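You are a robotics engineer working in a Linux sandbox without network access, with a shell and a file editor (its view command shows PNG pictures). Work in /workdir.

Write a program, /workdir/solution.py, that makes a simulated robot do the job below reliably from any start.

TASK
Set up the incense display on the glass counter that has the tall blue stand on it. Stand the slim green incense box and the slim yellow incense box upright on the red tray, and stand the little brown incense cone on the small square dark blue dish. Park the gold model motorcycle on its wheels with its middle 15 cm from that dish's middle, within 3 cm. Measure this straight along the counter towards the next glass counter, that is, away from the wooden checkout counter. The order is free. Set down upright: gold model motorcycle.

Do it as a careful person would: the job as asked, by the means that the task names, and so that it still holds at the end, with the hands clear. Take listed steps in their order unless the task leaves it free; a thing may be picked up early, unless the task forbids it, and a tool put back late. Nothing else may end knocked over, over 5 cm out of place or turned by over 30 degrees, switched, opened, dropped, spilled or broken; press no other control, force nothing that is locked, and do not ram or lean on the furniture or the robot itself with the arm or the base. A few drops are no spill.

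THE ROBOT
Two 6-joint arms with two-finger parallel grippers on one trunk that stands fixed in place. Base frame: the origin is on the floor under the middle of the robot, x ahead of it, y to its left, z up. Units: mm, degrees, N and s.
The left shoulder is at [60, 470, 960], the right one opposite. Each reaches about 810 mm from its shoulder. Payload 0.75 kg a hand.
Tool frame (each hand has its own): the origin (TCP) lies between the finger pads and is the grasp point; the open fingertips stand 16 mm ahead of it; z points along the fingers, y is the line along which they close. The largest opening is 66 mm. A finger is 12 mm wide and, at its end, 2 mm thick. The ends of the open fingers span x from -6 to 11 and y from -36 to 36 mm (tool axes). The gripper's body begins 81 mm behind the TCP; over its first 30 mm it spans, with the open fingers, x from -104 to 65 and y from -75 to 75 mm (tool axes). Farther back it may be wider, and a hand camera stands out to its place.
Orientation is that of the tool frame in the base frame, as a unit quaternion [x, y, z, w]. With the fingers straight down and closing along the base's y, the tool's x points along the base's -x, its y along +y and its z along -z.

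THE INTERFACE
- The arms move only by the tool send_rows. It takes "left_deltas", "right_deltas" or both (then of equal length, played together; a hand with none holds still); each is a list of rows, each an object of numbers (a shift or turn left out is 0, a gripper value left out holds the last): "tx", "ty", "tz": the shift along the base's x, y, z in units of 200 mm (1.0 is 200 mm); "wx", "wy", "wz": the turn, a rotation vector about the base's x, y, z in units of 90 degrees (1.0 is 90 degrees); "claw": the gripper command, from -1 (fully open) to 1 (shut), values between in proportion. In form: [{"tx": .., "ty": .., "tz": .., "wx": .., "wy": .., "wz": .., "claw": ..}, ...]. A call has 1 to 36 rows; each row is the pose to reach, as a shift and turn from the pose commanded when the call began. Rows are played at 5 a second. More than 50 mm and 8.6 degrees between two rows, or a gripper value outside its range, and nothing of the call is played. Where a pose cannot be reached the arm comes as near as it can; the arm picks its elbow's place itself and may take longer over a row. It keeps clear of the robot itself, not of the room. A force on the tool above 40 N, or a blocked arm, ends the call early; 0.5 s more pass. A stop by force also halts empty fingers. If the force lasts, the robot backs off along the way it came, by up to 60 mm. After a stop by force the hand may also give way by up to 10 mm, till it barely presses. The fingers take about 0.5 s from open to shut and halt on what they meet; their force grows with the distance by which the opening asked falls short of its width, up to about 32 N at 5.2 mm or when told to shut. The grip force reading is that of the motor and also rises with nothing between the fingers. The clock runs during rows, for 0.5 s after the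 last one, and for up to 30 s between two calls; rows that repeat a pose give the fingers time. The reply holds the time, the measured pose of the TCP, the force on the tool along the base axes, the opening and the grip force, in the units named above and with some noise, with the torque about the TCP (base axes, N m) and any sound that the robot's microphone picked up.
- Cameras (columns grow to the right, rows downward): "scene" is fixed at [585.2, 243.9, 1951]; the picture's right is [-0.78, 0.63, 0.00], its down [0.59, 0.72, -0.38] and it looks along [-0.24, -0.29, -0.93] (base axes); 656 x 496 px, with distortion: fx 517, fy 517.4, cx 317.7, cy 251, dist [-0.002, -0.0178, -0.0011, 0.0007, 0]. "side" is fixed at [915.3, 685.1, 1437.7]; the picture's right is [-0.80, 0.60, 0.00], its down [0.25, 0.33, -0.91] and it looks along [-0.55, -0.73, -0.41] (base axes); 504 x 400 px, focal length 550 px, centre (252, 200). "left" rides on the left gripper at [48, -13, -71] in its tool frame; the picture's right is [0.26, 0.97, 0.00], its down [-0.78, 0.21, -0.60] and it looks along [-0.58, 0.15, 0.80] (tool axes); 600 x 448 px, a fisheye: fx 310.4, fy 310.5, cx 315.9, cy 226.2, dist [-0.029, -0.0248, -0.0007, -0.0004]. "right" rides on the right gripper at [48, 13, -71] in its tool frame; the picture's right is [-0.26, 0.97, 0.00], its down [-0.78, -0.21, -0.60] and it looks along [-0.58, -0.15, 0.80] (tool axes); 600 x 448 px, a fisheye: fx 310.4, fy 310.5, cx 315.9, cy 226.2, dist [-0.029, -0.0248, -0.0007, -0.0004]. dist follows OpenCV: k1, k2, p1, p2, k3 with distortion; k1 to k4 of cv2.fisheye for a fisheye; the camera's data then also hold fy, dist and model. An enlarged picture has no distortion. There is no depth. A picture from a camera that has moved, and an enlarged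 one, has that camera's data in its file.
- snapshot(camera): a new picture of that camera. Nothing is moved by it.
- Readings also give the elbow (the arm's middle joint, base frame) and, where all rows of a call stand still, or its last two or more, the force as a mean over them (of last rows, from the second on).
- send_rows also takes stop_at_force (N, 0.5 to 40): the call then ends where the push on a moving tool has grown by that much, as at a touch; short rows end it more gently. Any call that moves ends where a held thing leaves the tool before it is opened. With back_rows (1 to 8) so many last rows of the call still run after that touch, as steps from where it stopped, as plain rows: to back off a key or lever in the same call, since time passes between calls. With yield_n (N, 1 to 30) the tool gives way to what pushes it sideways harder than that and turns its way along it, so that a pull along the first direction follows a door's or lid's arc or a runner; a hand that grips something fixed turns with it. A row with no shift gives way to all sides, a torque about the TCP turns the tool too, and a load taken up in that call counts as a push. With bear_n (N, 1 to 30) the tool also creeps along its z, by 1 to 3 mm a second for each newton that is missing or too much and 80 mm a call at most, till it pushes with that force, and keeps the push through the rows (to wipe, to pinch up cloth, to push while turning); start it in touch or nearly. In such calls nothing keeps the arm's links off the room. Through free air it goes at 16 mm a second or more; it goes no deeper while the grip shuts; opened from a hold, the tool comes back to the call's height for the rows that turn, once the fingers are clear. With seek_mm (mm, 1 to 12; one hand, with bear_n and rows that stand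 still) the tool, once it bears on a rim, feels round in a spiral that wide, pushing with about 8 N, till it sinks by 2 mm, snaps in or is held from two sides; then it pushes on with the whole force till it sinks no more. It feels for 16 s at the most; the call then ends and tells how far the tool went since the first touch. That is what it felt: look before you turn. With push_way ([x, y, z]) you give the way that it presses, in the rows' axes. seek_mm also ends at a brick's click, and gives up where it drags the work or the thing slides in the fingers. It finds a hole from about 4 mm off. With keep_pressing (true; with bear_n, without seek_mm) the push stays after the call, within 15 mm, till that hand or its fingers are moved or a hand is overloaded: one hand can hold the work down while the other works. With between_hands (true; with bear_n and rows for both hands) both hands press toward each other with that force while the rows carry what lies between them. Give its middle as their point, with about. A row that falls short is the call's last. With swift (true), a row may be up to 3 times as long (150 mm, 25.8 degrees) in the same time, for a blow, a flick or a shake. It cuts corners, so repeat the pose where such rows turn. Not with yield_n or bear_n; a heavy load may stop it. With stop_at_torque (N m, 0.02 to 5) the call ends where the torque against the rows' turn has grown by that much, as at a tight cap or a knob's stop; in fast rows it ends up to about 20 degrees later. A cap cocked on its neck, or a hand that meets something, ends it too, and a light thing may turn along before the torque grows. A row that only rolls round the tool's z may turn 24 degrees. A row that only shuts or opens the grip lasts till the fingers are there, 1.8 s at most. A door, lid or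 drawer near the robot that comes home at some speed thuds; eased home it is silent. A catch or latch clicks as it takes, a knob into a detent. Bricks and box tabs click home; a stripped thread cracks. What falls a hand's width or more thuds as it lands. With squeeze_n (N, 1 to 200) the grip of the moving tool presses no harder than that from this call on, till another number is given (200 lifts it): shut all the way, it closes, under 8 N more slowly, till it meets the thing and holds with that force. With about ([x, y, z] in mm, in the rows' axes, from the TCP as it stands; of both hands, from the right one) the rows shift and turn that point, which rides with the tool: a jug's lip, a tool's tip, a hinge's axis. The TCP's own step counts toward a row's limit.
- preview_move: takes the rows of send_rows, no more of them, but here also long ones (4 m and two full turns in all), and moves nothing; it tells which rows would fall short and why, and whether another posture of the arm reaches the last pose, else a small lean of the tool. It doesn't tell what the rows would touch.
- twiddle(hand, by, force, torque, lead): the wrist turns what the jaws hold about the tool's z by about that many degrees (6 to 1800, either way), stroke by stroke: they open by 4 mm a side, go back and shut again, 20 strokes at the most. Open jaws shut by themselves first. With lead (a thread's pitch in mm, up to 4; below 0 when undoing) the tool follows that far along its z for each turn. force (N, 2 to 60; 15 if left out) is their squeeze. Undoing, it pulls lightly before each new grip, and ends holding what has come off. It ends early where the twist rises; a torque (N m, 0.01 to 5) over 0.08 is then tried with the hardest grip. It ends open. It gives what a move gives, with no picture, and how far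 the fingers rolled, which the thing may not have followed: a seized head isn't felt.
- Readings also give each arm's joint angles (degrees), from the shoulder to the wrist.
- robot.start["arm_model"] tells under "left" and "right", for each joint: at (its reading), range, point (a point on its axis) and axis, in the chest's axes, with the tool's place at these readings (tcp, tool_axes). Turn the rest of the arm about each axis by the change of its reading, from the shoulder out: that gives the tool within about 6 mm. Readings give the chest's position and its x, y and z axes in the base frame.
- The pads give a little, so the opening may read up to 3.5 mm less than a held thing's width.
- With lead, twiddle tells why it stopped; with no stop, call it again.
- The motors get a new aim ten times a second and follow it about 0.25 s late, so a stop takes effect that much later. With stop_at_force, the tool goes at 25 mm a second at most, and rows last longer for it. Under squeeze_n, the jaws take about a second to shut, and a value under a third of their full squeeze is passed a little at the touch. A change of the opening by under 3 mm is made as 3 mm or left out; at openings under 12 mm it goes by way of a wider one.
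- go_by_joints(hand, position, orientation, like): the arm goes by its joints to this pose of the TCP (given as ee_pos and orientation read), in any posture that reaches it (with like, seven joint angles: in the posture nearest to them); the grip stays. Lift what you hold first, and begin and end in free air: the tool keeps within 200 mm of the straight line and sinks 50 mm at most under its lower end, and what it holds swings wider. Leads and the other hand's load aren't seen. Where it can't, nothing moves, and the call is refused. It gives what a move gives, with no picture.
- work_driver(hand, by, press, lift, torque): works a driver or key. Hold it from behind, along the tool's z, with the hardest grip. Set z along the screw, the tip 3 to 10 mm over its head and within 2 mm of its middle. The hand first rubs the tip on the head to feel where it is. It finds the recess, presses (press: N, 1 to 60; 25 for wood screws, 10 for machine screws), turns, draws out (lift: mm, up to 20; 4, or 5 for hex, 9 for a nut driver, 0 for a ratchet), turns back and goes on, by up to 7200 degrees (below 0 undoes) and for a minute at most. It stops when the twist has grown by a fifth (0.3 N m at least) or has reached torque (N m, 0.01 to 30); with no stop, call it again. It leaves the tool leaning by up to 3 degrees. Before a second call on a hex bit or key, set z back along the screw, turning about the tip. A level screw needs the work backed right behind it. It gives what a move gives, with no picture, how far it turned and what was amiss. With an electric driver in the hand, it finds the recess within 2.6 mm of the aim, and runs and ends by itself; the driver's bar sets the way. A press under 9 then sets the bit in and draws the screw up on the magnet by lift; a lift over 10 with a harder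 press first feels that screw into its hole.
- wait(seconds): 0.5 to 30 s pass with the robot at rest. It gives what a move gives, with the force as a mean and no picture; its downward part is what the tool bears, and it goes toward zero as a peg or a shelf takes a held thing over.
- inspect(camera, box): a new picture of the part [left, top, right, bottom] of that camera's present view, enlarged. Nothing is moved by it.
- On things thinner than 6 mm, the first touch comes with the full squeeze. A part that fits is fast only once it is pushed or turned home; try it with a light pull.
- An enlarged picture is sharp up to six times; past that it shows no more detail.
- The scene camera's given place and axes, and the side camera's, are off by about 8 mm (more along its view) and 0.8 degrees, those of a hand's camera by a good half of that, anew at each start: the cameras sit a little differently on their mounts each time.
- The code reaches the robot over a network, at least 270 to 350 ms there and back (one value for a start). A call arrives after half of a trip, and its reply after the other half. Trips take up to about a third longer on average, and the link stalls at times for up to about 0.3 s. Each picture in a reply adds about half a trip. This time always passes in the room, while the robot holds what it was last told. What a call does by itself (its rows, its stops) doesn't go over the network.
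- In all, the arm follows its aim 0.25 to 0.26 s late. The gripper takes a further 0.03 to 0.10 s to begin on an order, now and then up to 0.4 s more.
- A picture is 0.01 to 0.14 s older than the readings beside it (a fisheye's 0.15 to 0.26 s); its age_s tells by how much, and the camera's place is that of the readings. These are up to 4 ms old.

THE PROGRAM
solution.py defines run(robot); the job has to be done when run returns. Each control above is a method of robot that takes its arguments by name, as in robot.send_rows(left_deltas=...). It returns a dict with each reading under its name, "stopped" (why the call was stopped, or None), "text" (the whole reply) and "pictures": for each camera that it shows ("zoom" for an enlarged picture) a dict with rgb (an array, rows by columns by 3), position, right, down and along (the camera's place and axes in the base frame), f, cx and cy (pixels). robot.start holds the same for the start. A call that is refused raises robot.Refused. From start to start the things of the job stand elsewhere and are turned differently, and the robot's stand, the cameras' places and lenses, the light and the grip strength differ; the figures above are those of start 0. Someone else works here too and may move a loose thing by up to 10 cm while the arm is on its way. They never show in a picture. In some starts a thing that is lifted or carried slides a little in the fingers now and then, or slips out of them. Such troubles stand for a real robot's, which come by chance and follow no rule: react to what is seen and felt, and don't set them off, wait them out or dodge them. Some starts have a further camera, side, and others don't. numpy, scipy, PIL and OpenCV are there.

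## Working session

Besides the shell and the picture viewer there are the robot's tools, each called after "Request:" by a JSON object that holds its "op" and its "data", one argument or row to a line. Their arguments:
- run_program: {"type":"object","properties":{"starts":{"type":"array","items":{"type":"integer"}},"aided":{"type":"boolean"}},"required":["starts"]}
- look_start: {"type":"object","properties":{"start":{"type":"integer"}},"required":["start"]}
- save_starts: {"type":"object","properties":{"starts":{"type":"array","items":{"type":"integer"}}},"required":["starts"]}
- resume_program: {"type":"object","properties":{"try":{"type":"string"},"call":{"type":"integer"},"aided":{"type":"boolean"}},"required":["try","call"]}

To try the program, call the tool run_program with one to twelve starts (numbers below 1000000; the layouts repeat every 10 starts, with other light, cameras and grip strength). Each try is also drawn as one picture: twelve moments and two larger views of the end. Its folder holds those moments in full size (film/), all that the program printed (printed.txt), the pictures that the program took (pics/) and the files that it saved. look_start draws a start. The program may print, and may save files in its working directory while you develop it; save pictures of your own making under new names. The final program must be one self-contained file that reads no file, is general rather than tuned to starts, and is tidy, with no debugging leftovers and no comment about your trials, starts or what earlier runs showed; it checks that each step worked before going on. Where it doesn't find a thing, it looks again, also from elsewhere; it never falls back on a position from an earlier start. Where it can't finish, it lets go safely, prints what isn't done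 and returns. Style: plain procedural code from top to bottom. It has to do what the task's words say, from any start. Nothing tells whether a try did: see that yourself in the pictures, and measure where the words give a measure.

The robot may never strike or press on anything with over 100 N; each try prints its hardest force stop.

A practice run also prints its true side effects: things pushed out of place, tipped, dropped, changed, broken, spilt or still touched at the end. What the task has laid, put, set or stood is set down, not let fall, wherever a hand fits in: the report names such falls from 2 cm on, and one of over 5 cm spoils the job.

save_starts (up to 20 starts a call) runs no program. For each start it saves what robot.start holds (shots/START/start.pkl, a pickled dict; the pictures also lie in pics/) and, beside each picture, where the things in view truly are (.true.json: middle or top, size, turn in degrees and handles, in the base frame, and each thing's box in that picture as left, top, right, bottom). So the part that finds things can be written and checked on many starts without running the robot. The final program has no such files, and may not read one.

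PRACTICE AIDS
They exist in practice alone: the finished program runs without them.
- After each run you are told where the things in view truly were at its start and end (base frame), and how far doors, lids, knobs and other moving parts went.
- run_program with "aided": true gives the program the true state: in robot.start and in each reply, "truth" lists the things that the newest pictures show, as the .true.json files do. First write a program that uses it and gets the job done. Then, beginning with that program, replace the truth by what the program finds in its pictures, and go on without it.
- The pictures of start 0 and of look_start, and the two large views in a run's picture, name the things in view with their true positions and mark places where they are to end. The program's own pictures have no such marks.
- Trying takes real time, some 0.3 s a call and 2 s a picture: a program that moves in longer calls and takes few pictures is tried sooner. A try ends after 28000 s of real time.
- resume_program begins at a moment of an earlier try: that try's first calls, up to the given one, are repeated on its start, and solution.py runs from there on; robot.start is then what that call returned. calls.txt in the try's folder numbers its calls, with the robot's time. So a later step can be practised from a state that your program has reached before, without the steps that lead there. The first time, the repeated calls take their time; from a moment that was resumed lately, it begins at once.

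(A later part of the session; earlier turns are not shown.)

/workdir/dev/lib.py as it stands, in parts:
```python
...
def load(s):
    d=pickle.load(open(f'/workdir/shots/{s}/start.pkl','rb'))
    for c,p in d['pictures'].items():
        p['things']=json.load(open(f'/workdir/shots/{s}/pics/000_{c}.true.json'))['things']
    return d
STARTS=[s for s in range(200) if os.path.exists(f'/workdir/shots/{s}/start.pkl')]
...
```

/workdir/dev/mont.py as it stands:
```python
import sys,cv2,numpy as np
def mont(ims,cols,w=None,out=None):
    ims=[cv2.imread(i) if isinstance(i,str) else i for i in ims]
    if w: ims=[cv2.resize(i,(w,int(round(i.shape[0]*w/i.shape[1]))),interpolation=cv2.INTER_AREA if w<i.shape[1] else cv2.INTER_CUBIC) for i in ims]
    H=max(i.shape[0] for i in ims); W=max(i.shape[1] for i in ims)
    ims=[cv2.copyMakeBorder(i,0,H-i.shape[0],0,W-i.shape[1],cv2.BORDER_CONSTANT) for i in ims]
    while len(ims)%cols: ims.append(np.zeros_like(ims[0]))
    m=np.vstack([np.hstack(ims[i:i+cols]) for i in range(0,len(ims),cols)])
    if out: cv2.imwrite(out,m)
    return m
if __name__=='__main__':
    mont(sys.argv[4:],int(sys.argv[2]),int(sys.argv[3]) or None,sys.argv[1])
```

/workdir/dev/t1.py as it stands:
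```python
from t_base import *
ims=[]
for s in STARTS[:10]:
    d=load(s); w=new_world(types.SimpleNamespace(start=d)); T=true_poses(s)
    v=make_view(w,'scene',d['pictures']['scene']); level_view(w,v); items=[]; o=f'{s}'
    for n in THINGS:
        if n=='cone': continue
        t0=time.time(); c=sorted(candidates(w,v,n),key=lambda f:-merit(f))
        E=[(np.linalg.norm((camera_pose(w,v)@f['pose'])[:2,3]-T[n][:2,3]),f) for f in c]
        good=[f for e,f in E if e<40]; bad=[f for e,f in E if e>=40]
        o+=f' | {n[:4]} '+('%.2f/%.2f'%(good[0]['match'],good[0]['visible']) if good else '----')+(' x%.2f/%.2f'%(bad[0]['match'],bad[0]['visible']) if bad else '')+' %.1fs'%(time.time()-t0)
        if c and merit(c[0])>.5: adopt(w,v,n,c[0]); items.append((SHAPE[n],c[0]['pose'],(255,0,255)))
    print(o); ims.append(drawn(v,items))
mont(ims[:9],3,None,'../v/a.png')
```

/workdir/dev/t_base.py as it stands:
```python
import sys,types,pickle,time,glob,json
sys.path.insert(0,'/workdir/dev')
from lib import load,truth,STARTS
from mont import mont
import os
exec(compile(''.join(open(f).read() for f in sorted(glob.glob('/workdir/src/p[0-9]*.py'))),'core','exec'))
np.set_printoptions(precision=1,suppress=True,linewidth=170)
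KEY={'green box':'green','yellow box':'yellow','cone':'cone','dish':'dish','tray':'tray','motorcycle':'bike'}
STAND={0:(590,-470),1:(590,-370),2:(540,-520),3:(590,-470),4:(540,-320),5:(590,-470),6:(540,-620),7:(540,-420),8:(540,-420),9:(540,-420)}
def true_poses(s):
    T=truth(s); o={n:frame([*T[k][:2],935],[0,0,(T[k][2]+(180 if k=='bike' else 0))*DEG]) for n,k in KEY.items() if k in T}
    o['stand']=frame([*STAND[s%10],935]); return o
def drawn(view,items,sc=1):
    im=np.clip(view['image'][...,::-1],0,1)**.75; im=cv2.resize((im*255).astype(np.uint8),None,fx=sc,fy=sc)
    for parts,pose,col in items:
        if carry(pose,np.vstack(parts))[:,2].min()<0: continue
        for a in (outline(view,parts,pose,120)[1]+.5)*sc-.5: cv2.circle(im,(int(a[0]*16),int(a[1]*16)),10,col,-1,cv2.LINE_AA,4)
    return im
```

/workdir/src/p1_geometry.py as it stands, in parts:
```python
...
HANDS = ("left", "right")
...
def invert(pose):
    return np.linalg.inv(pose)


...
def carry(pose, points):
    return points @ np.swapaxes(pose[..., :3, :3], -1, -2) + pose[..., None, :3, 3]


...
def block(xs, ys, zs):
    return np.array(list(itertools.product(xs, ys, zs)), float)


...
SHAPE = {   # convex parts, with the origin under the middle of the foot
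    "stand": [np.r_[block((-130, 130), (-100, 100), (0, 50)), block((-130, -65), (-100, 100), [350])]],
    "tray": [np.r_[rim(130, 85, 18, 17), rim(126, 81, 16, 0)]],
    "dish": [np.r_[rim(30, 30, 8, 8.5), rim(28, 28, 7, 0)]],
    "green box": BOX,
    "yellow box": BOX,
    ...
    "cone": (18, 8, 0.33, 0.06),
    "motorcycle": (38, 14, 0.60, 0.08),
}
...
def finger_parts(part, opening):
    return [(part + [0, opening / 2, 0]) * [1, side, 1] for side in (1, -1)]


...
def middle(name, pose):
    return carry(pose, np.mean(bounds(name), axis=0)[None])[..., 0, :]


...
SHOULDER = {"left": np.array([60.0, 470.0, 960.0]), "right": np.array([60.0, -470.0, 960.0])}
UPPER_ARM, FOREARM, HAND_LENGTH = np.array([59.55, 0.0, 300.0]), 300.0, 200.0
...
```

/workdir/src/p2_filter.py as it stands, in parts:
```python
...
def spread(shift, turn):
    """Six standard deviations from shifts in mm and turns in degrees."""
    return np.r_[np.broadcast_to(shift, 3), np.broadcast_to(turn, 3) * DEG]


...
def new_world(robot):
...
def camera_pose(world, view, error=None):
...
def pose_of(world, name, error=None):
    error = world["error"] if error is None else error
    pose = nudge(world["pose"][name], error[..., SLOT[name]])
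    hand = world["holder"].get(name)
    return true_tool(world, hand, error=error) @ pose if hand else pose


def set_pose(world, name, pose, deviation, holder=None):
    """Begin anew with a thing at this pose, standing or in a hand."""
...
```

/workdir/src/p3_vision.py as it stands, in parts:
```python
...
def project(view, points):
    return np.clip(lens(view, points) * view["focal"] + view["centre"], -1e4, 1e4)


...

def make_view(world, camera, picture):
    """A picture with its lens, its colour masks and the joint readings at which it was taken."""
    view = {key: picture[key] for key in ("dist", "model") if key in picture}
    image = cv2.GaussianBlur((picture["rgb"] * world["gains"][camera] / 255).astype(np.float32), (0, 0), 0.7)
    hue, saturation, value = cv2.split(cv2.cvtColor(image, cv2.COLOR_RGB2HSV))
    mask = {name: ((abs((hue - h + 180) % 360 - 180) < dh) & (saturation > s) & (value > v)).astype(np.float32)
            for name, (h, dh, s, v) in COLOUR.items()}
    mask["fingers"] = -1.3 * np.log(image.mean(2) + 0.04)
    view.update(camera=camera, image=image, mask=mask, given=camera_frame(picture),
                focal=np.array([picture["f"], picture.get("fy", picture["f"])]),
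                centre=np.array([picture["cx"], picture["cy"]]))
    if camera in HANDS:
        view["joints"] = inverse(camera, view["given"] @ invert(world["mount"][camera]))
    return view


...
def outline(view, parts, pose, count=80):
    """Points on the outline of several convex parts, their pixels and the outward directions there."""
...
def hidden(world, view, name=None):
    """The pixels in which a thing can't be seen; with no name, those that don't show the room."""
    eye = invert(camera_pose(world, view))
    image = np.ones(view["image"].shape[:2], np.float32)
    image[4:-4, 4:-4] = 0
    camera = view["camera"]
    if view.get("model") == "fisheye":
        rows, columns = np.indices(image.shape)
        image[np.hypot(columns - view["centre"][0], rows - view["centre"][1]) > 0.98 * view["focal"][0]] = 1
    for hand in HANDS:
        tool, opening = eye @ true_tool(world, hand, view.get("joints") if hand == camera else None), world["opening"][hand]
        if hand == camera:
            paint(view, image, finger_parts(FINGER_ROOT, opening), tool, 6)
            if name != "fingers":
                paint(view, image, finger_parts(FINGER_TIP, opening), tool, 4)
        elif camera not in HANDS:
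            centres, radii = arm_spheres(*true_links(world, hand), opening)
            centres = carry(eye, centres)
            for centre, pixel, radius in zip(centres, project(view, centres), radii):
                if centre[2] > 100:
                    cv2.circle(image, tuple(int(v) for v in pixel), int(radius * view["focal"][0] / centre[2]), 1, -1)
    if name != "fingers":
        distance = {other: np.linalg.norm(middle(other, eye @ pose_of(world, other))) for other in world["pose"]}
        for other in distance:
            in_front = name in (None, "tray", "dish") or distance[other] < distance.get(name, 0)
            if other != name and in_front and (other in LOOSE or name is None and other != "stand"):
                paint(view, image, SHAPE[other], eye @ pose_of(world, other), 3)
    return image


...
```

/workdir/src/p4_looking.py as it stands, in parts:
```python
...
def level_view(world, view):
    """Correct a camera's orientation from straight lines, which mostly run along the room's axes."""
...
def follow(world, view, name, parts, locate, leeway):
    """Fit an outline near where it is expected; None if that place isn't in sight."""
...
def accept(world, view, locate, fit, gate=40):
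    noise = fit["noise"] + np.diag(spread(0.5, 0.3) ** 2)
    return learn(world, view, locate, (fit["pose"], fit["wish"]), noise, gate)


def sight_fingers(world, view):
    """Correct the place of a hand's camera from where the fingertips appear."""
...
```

View /workdir/v/a.png

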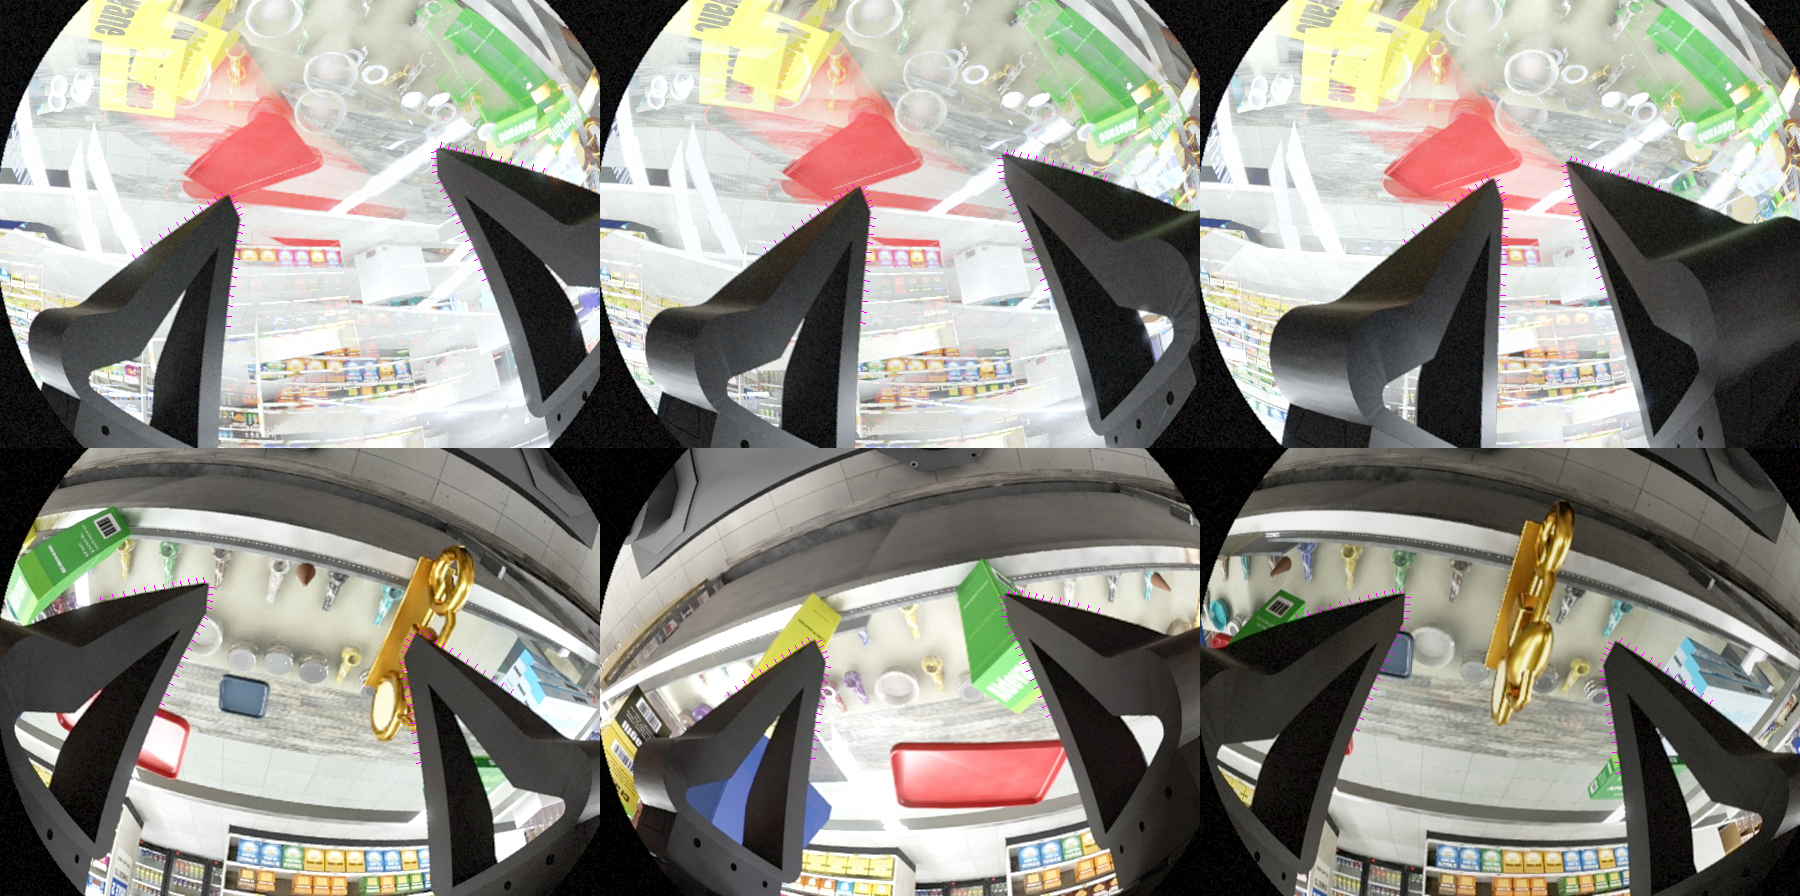

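```bash
cd /workdir/src && cat >> p1_geometry.py <<'EOF'
FINGER_SPHERES = np.array([[4.7, 1.5, 11, 5.5], [3.5, 4, -2, 9], [2, 10, -20, 15], [0, 20, -48, 24]])
HAND_SPHERES = np.r_[np.c_[block((-89, -55, -20, 15, 50), (-60, -30, 0, 30, 60), [-96]), np.full(25, 15)],
                     np.c_[block((-65, -10, 30), (-40, 40), [-130]), np.full(6, 35)],
                     [[55, -11, -81, 22], [55, 11, -81, 22], [0, 0, -165, 45]]]


def arm_spheres(hand, elbow, tool, opening):
    """Centres and radii of spheres that cover an arm, those of the fingers first."""
    spheres = np.vstack([np.c_[part, FINGER_SPHERES[:, 3]] for part in finger_parts(FINGER_SPHERES[:, :3], opening)]
                        + [HAND_SPHERES])
    joint, wrist = elbow[..., None, :3, 3], carry(tool, np.array([[0, 0, -HAND_LENGTH]]))
    forearm = joint + np.linspace(0, 1, 7)[:, None] * (wrist - joint)
    upper_arm = joint + np.linspace(0.2, 0.8, 4)[:, None] * (SHOULDER[hand] - joint)
    return (np.concatenate([carry(tool, spheres[:, :3]), forearm, upper_arm], -2),
            np.r_[spheres[:, 3], 60, 55, 48, 48, 45, 42, 42, 55, 55, 55, 55])


EOF
sed -i 's/arm_spheres(\*true_links(world, hand), opening)/arm_spheres(hand, *true_links(world, hand), opening)/' p3_vision.py; cd ../dev && python3 t1.py
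```

```text
0 | stan 0.55/1.00 x0.39/0.51 0.2s | tray 1.00/1.00 0.1s | dish 0.95/1.00 x0.41/1.00 0.1s | gree 0.91/1.00 0.1s | yell 0.80/0.75 x0.46/0.65 0.1s | moto 0.89/1.00 x0.33/0.75 1.1s
1 | stan ---- 0.1s | tray 0.94/0.90 0.1s | dish 0.99/1.00 x0.92/0.49 0.1s | gree 0.85/1.00 0.1s | yell 0.96/1.00 0.1s | moto 0.53/0.88 x0.50/0.40 0.5s
2 | stan ---- x0.38/0.50 0.2s | tray 0.97/1.00 0.1s | dish 0.97/1.00 x0.35/1.00 0.1s | gree 0.89/1.00 x0.34/1.00 0.1s | yell 0.99/1.00 0.1s | moto 0.73/0.90 0.5s
3 | stan ---- x0.46/1.00 0.2s | tray 0.95/1.00 0.1s | dish 1.00/1.00 x0.49/1.00 0.1s | gree 0.90/1.00 x0.41/0.55 0.1s | yell 0.91/1.00 0.1s | moto 0.64/1.00 0.6s
4 | stan ---- 0.1s | tray 1.00/0.93 0.1s | dish 0.97/1.00 x0.67/0.69 0.1s | gree 0.36/1.00 0.1s | yell 0.86/1.00 0.1s | moto 0.39/0.70 0.6s
5 | stan ---- x0.46/0.60 0.2s | tray 0.94/1.00 0.1s | dish 0.84/1.00 x0.51/1.00 0.1s | gree 0.85/1.00 0.1s | yell 0.64/1.00 x0.48/0.65 0.1s | moto 0.90/1.00 x0.62/0.42 1.1s
6 | stan ---- 0.1s | tray 0.99/1.00 0.1s | dish 0.96/1.00 x0.53/0.61 0.1s | gree 0.78/1.00 0.1s | yell 0.94/1.00 0.1s | moto 0.47/1.00 0.5s
7 | stan ---- x0.56/0.31 0.2s | tray 0.97/0.86 0.1s | dish 0.99/1.00 x0.54/0.85 0.1s | gree ---- 0.0s | yell 1.00/1.00 0.1s | moto 0.47/0.91 0.6s
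8 | stan ---- 0.1s | tray 0.96/1.00 0.1s | dish 0.97/1.00 x0.89/0.47 0.1s | gree 0.93/1.00 0.1s | yell 0.99/1.00 0.1s | moto 0.53/0.87 0.6s
9 | stan 0.36/0.70 x0.43/0.55 0.2s | tray 0.96/1.00 0.1s | dish 0.96/1.00 x0.53/0.66 0.1s | gree 0.86/1.00 0.1s | yell 1.00/1.00 0.1s | moto 0.59/0.85 0.5s
```

View /workdir/v/a.png

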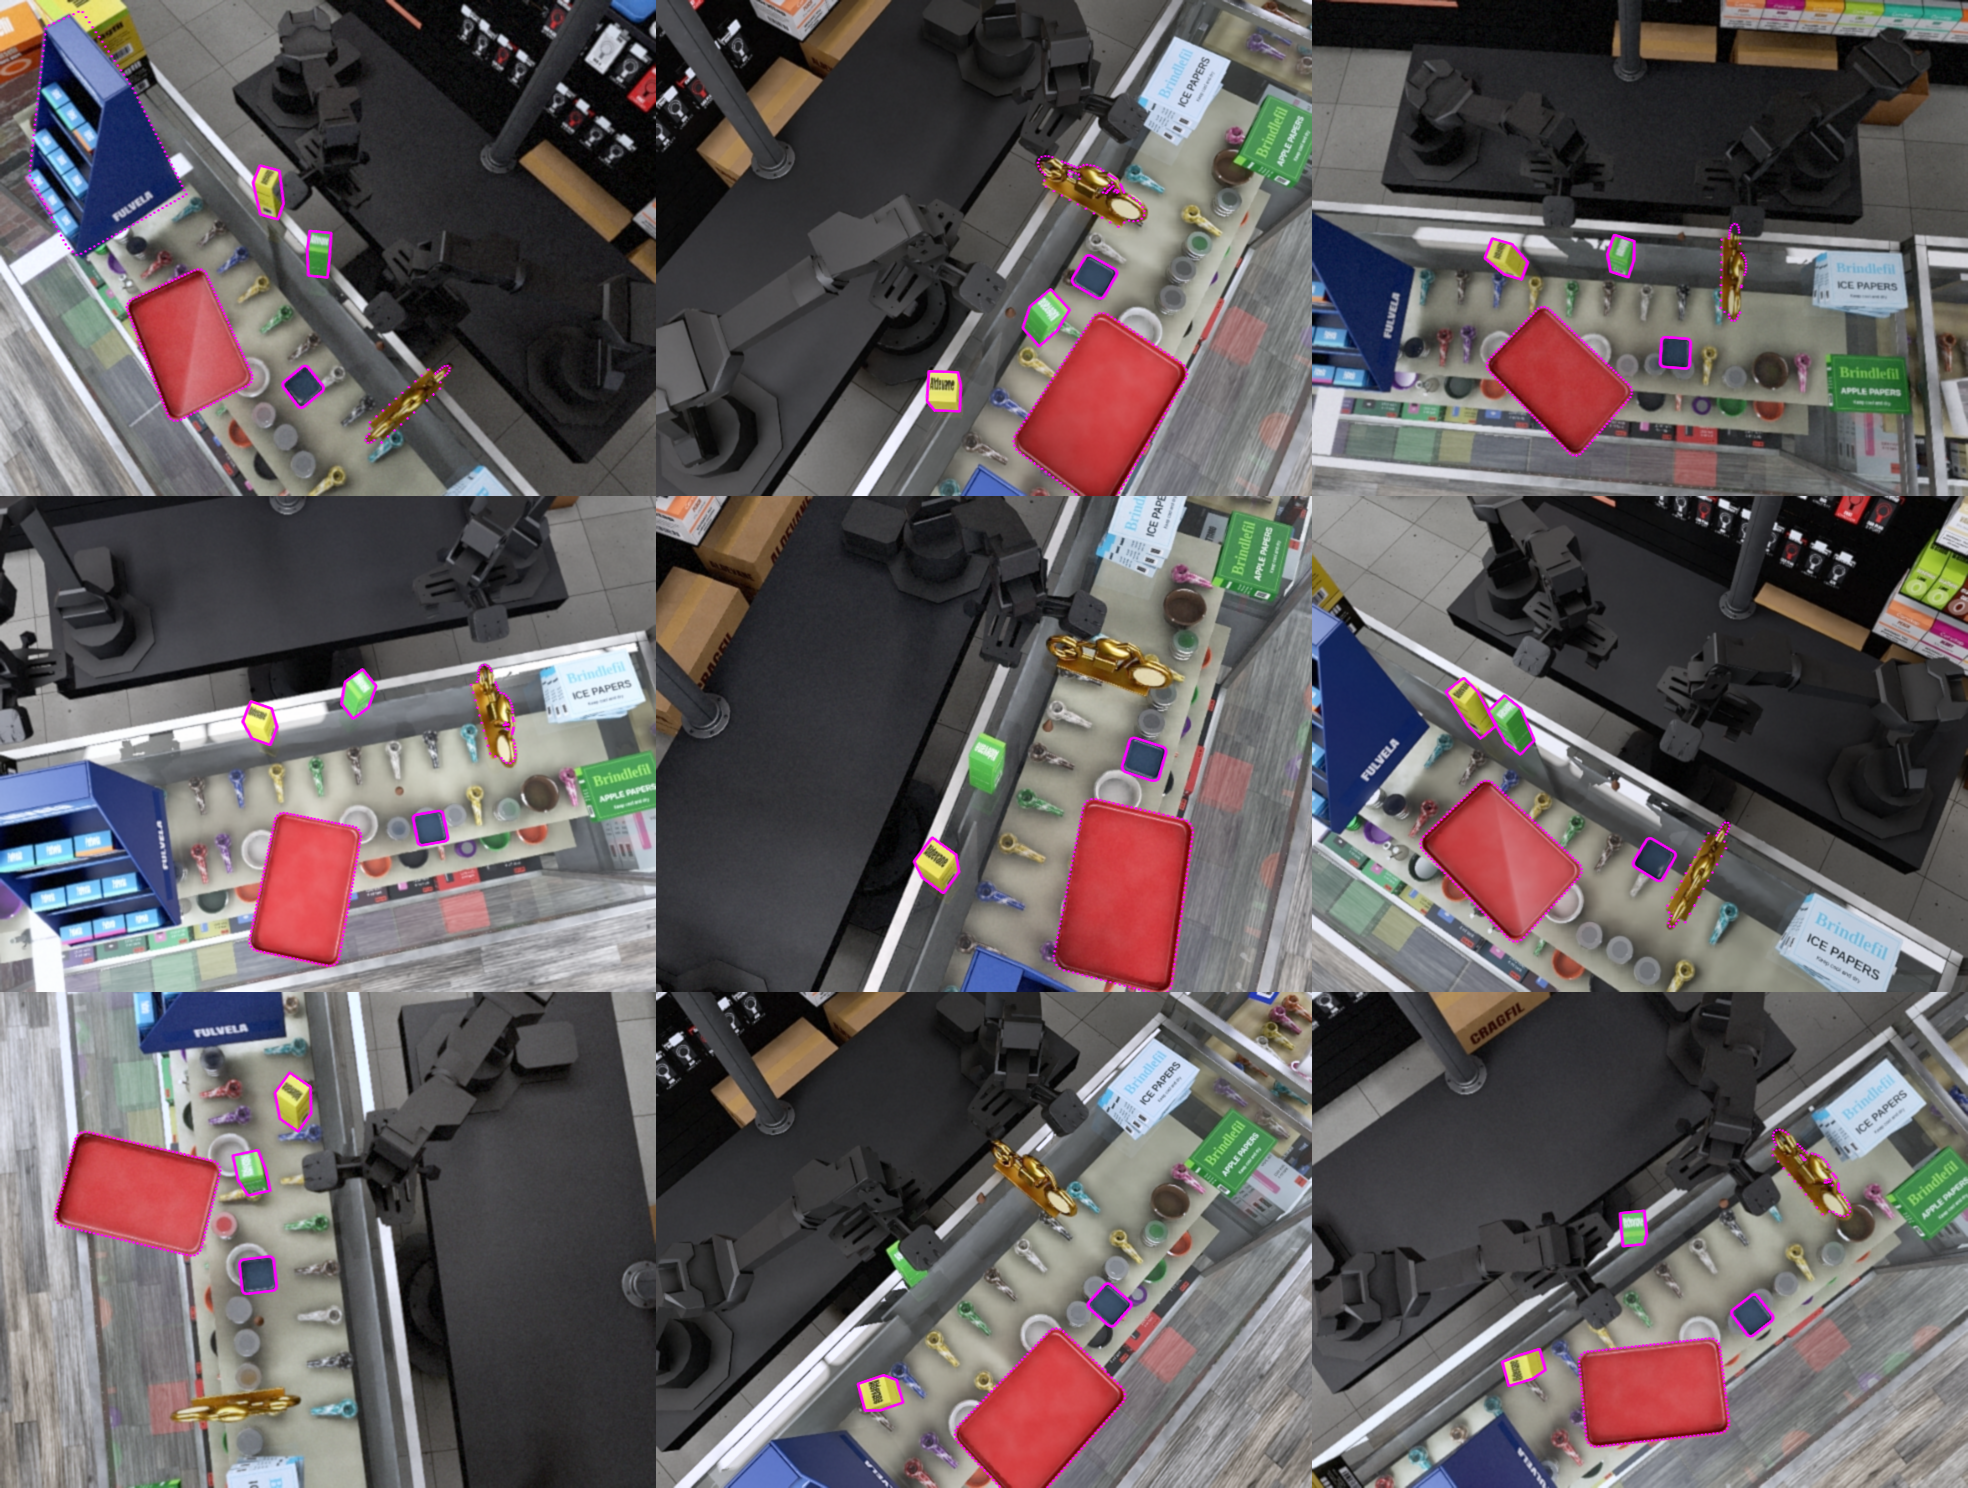

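```bash
cd /workdir/dev && cat > t2.py <<'EOF'
from t_base import *
ims=[]
def crop(s,cam,n,h=55):
    d=load(s); w=new_world(types.SimpleNamespace(start=d)); T=true_poses(s); v=make_view(w,cam,d['pictures'][cam])
    u=project(v,middle(n,invert(camera_pose(w,v))@T[n]))
    a=cv2.getRectSubPix((np.clip(v['image'][...,::-1],0,1)*255).astype(np.uint8),(2*h,2*h),tuple(u)); m=cv2.getRectSubPix(v['mask'][n],(2*h,2*h),tuple(u))
    ims.append(np.vstack([cv2.resize(x,(220,220),interpolation=cv2.INTER_CUBIC) for x in (a,np.dstack([(m*255).astype(np.uint8)]*3))]))
for s in (4,14,24,6): crop(s,'scene','green box',35)
for s in (4,6,7,8): crop(s,'scene','motorcycle',75)
for s in (0,1,2,3): crop(s,'side','stand',130)
for s in (0,3,6,4): crop(s,'right','stand',150)
for s in (0,1,3,4): crop(s,'left','motorcycle',130)
for s in (5,15,25,16): crop(s,'scene','yellow box',35)
mont(ims,8,None,'../v/a.png')
EOF
python3 t2.py
```

```text
(no output)
```

View /workdir/v/a.png

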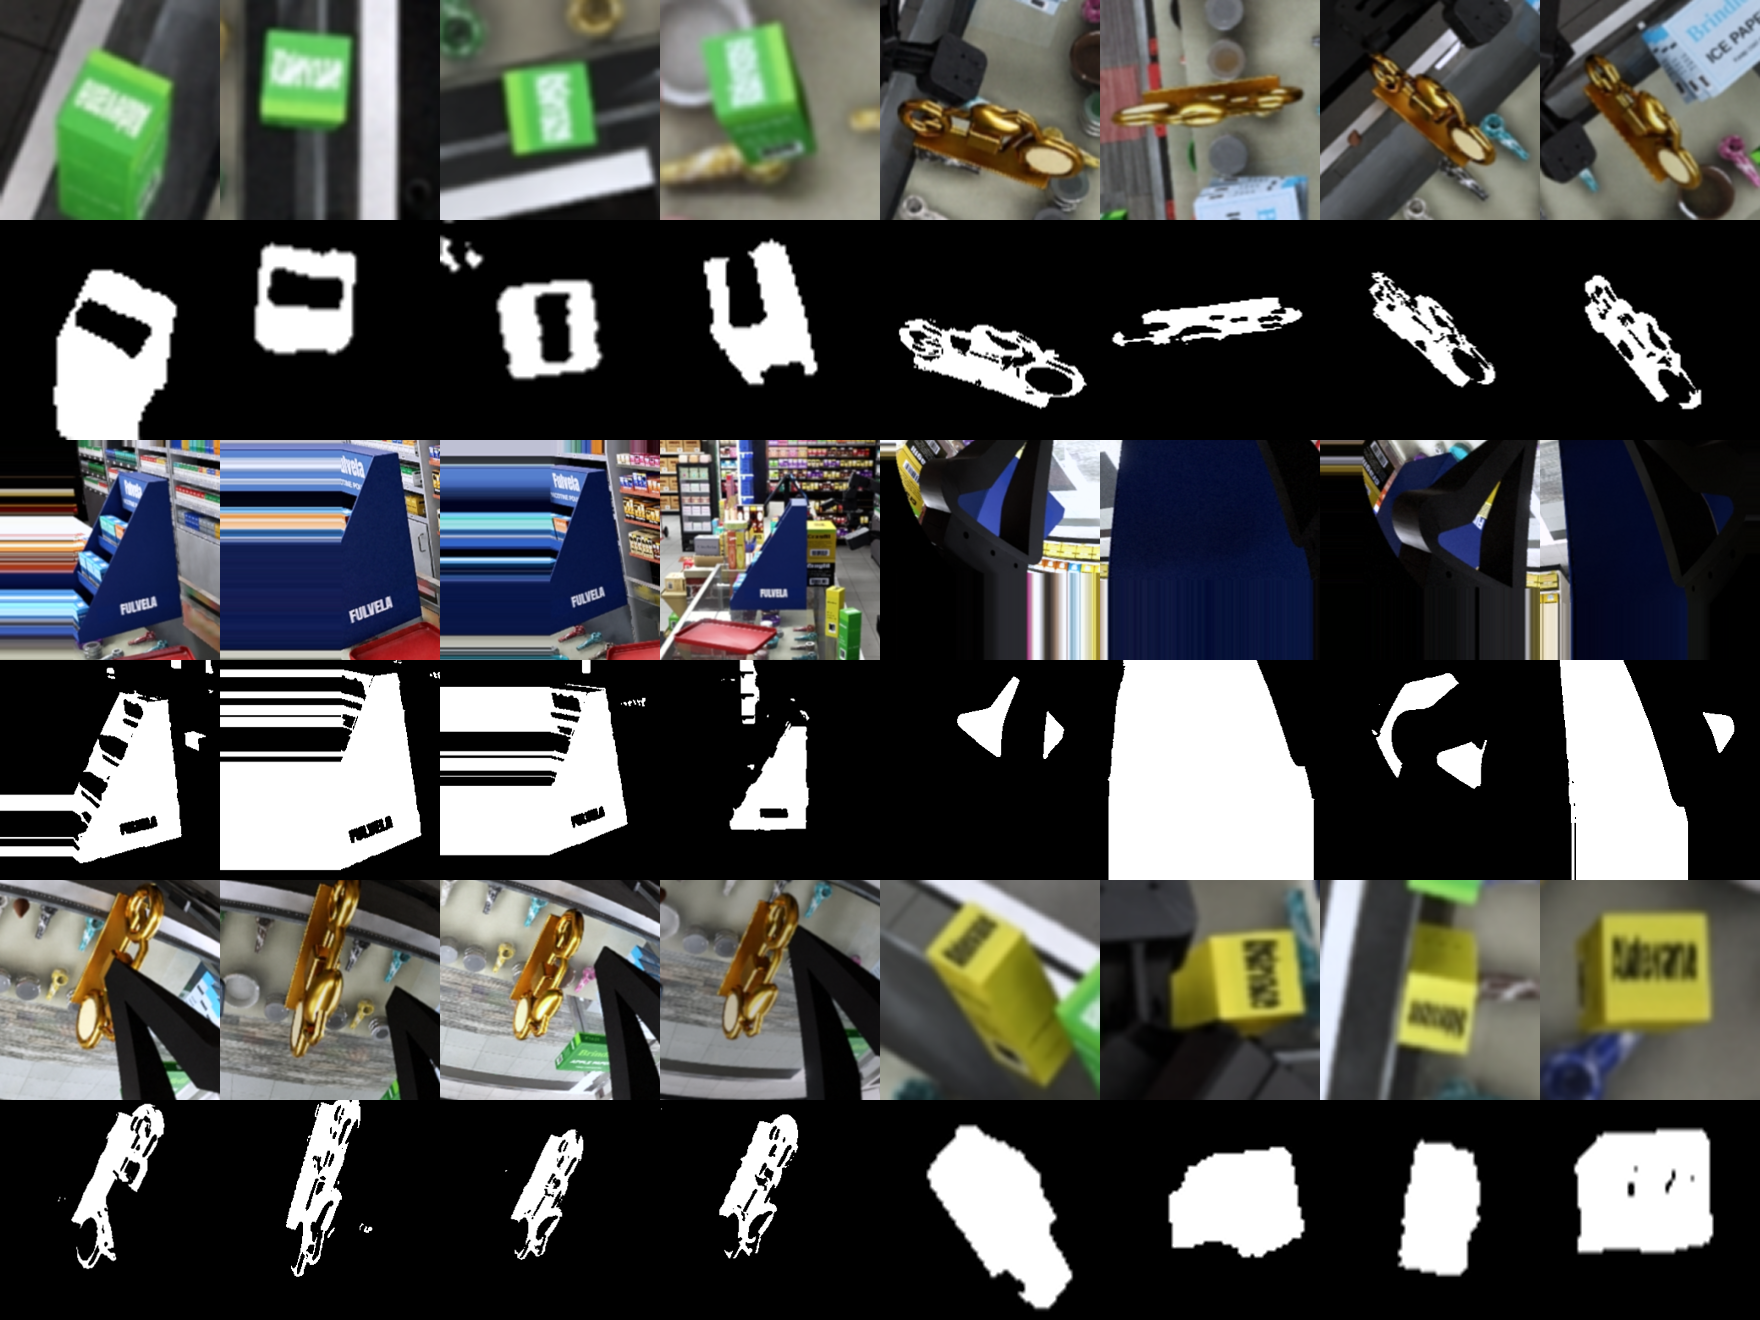

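```bash
cd /workdir/src && python3 - <<'EOF'
s=open('p3_vision.py').read()
s=s.replace('''    mask = {name: ((abs((hue - h + 180) % 360 - 180) < dh) & (saturation > s) & (value > v)).astype(np.float32)
''','''    mask = {name: solid((abs((hue - h + 180) % 360 - 180) < dh) & (saturation > s) & (value > v))
''')
s=s.replace('''def make_view(''','''def solid(mask):
    """A colour mask without the holes that print and highlights leave."""
    mask = cv2.morphologyEx(mask.astype(np.uint8), cv2.MORPH_CLOSE, np.ones((3, 3), np.uint8))
    contours = cv2.findContours(mask, cv2.RETR_EXTERNAL, cv2.CHAIN_APPROX_SIMPLE)[0]
    return cv2.drawContours(mask, contours, -1, 1, -1).astype(np.float32)


def make_view(''')
open('p3_vision.py','w').write(s)
s=open('p1_geometry.py').read()
s=s.replace('"motorcycle": (38, 14, 0.60, 0.08)','"motorcycle": (37, 15, 0.52, 0.06)')
open('p1_geometry.py','w').write(s)
EOF
cd ../dev && cat > t3.py <<'EOF'
from t_base import *
V=[]
for s in STARTS:
    d=load(s); w=new_world(types.SimpleNamespace(start=d)); T=true_poses(s); o=str(s)
    for n in T:
        if n!='stand': set_pose(w,n,T[n],spread((.4,.4,.1),(.1,.1,.4)))
    for cam in d['pictures']:
        v=make_view(w,cam,d['pictures'][cam])
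        if cam in HANDS: sight_fingers(w,v)
        level_view(w,v); o+=' | '+cam+' '; k=0
        for n in ('tray','dish','green box','yellow box','motorcycle','cone'):
            if n not in T: continue
            fit=follow(w,v,n,SHAPE[n],lambda e:pose_of(w,n,e),spread((3,3,1),(.5,.5,5)))
            if fit is None: o+='  - '; continue
            ok=fit['match']>.55 and fit['visible']>.25 and accept(w,v,lambda e:pose_of(w,n,e),fit); k+=ok
            o+='%3d%s'%(fit['match']*100,' ' if ok else '?' if fit['match']<=.55 else '!')
        if k>=3: V.append(dict(s=s,pic=d['pictures'][cam],cam=cam,eye=invert(camera_pose(w,v)),T=T,gains=w['gains'][cam],cov={n:np.packbits(hidden(w,v,n)>0) for n in T}))
    print(o)
for v in V: v['pic'].pop('things')
pickle.dump(V,open('../v/cal.pkl','wb')); print(len(V))
EOF
time python3 t3.py
```

```text
0 | scene 100  96  89  84  89  91  | right  98   -  89  97   -  91  | left   -  95  90   -  51?100  | side  97  70  97  97  39? 88 
1 | scene  97  98  85  96  48?100  | right 100   -  88  87   -  87  | left   -  97   -   -  57  90  | side  97  78  98  98  50? 84 
2 | scene  95  98  96  98  80  96  | right  96   - 100   -   -  91  | left   -  95 100   -  60  95  | side  95  85 100  97  64  98 
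3 | scene  95 100  90  88  69 100  | right   -   -   -  96   -   -  | left   - 100  88  95  41?  -  | side  72  13? 86  96  26? 73 
4 | scene  97  97  87  87  43? 98  | right   -   -   -  89   -   -  | left   -  97  76   -  35? 91  | side  85  80  95  96  54? 88 
5 | scene  93  82  83  89  87 100  | right  98   -  77  95   -   -  | left  95  93   -   -  32?  -  | side  97  77  77  86  82 100 
6 | scene  96  97  76  92  55 100  | right  98 100  71   -   -   -  | left   -   -   -   -   -   -  | side  96  98  96  98  31? 90 
7 | scene  97  98   - 100  66  91  | right  97   -  98   -   -  88  | left   - 100  98   -  66  98  | side  98  92 100  73  78  98 
8 | scene  97  97  98  98  58   -  | right  97   -  97 100   -  90  | left   -  96  88   -   -  98  | side 100  91  96  97 100  86 
9 | scene  97  96  85 100  70  88  | right  96   -  95   -   -   -  | left   - 100   -   -  44?  -  | side  77  73  87  98  28? 95 
10 | scene  90 100 100  95  81  96  | right  98   -  91  95   -  93  | left   -  92  85   -  42? 97  | side  98  78  98  65  60  98 
11 | scene  96  97  91  98  68   -  | right 100   -  90  92   -  91  | left   -  90   -   -  60  88  | side  90  80  95  95  41? 88 
12 | scene  98  97  73  93  56  97  | right  93   -  97   -   -  92  | left   -  93   -   -  56 100  | side  98  75  92  98  33? 88 
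13 | scene  92 100  91  98  85 100  | right  98   -   -  75   -   -  | left   -  97  95   -  43?  -  | side  96  87  92 100  75  85 
14 | scene  95  95  87  95  74   -  | right   -   -   -  93   -   -  | left   -  97  79   -  36? 95  | side  83  81  93  88  31? 77 
15 | scene 100  77   -   -  60   -  | right  97   -  92  95   -  93  | left 100  92   -   -  37?  0? | side 100  98 100 100  40? 88 
16 | scene  97  80  98 100  62 100  | right  98  95  70   -   -   -  | left   -   -   -   -  42? 92  | side 100  49? 96  84  35? 68 
17 | scene  96  95  98  98  94  92  | right  96   -  90  87   -  86  | left 100  98  95   -  39? 97  | side  97  82  97  92  32? 95 
18 | scene  95 100 100  86  59  92  | right   -   -   - 100   -   -  | left   -  97  69   -   - 100  | side  86  72  88  98  36? 91 
19 | scene  90  90  96  97  48? 90  | right  98   -  91   -   -   -  | left   - 100   -   -  42? 97  | side  92  51? 88 100  34? 95 
20 | scene  95 100  98  90  84 100  | right  98   -  90  97   -  87  | left   -  86  90   -  58  93  | side 100  93  95 100  85  98 
21 | scene  97 100  86  91  78  93  | right 100   -  89  90   -  90  | left   - 100   -   -  54? 93  | side  83  92  98  97  46? 78 
22 | scene  90 100  91  86  52? 88  | right   -   -   -   -   -   -  | left   -  98  82   -  55  90  | side 100  90  98 100  48? 82 
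24 | scene  97  97  97   -  68 100  | right  98   -  95  89   -   -  | left   -   -  83   -  65  90  | side  81  75  88 100  32?100 
25 | scene 100  97 100  96  59 100  | right  98   -  79   -   -   -  | left 100  96   -   -  43?  -  | side  98  98  86  76  86 100 
26 | scene  97  98  86  96  61 100  | right  98 100  66   -   -   -  | left   -   -   -   -   -   -  | side  98  92 100 100  33? 91 
27 | scene  98  98   - 100  60  95  | right  98   -  98  97   -  88  | left   - 100  97   -  54? 90  | side  97  92  96  95  60  90 
28 | scene 100  96  88  88  74  93  | right   -   -   - 100   -   -  | left   -  96  97   -  55 100  | side  82  81  93  97  29? 75 
29 | scene  90 100  91  95  79  88  | right  96   -  87   -   -   -  | left   - 100   -   -  65  97  | side  94  76  96  98  74  90 
30 | scene  98  95  95  98  92  96  | right  98   -  86  95   -  88  | left   -  96  96   -  47? 97  | side  98  87  95  95  33? 97 
31 | scene 100  96 100  95  75 100  | right  92   -  93  26?  -  96  | left  96  92   -   -  48?  -  | side  88  90  96  97  39? 80 
32 | scene  97  98  98  88  87  95  | right   -   -   -  72!  -   -  | left   -  96   -   -  59 100  | side  92  82  96  97  46? 81 
33 | scene  92 100  88  94  68 100  | right 100   - 100  67   -   -  | left   -  98  72  81  46? 61  | side 100  92  81 100  36? 90 
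34 | scene  95  98 100  93  67 100  | right 100   -  91  90   -   -  | left   -  96  87   -  38? 96  | side  98  92  96  93  82  90 
35 | scene 100 100  98  97  65  98  | right  98   -  82   -   -   -  | left 100 100   -   -  43?  -  | side  98  98  90 100  63 100 
37 | scene 100  98  95 100  92 100  | right  97   -  94  95   -  82  | left   -  93  96   -  64 100  | side  98  91  97  42? 37? 98 
38 | scene  96  98  98 100  65 100  | right   -   -   -  96   -   -  | left   -  72!100   -  52?100  | side  87  82  92  88  23? 87 
39 | scene  95 100  97 100  60 100  | right  93   -  80   -   -   -  | left   -  98   -   -  56  77  | side  88  36? 98  98  30? 70 
124
real	0m35.087s
user	1m6.690s
sys	0m0.521s
```

```bash
cd /workdir/dev && cat > t4.py <<'EOF'
from t_base import *
V=pickle.load(open('../v/cal.pkl','rb'))
def getview(c): return make_view({'gains':{'x':c['gains']}},'x',c['pic'])
def show(n,sel,N,out,parts=None,size=440,cols=4):
    ims=[]
    for c in [c for c in V if sel(c)]:
        v=getview(c); pose=c['eye']@c['T'][n]; P,u,nr=outline(v,parts or SHAPE[n],pose,400)
        H,W=v['image'].shape[:2]
        if ((u<0)|(u>[W,H])).any(1).mean()>.3: continue
        ctr=(u.min(0)+u.max(0))/2; h=int(np.ptp(u,axis=0).max()/2+8); k=size/(2*h)
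        a=cv2.getRectSubPix((np.clip(v['image'][...,::-1],0,1)**.7*255).astype(np.uint8),(2*h,2*h),tuple(ctr)); a=cv2.resize(a,(size,size),interpolation=cv2.INTER_CUBIC)
        for p in (u-ctr)*k+size/2-.5: cv2.circle(a,(int(p[0]*16),int(p[1]*16)),14,(255,0,255),-1,cv2.LINE_AA,4)
        ims.append(a)
        if len(ims)==N: break
    mont(ims,cols,None,out)
if __name__=='__main__': show('motorcycle',lambda c:c['cam'] in('side','left'),12,'../v/a.png')
EOF
python3 t4.py
```

```text
(no output)
```

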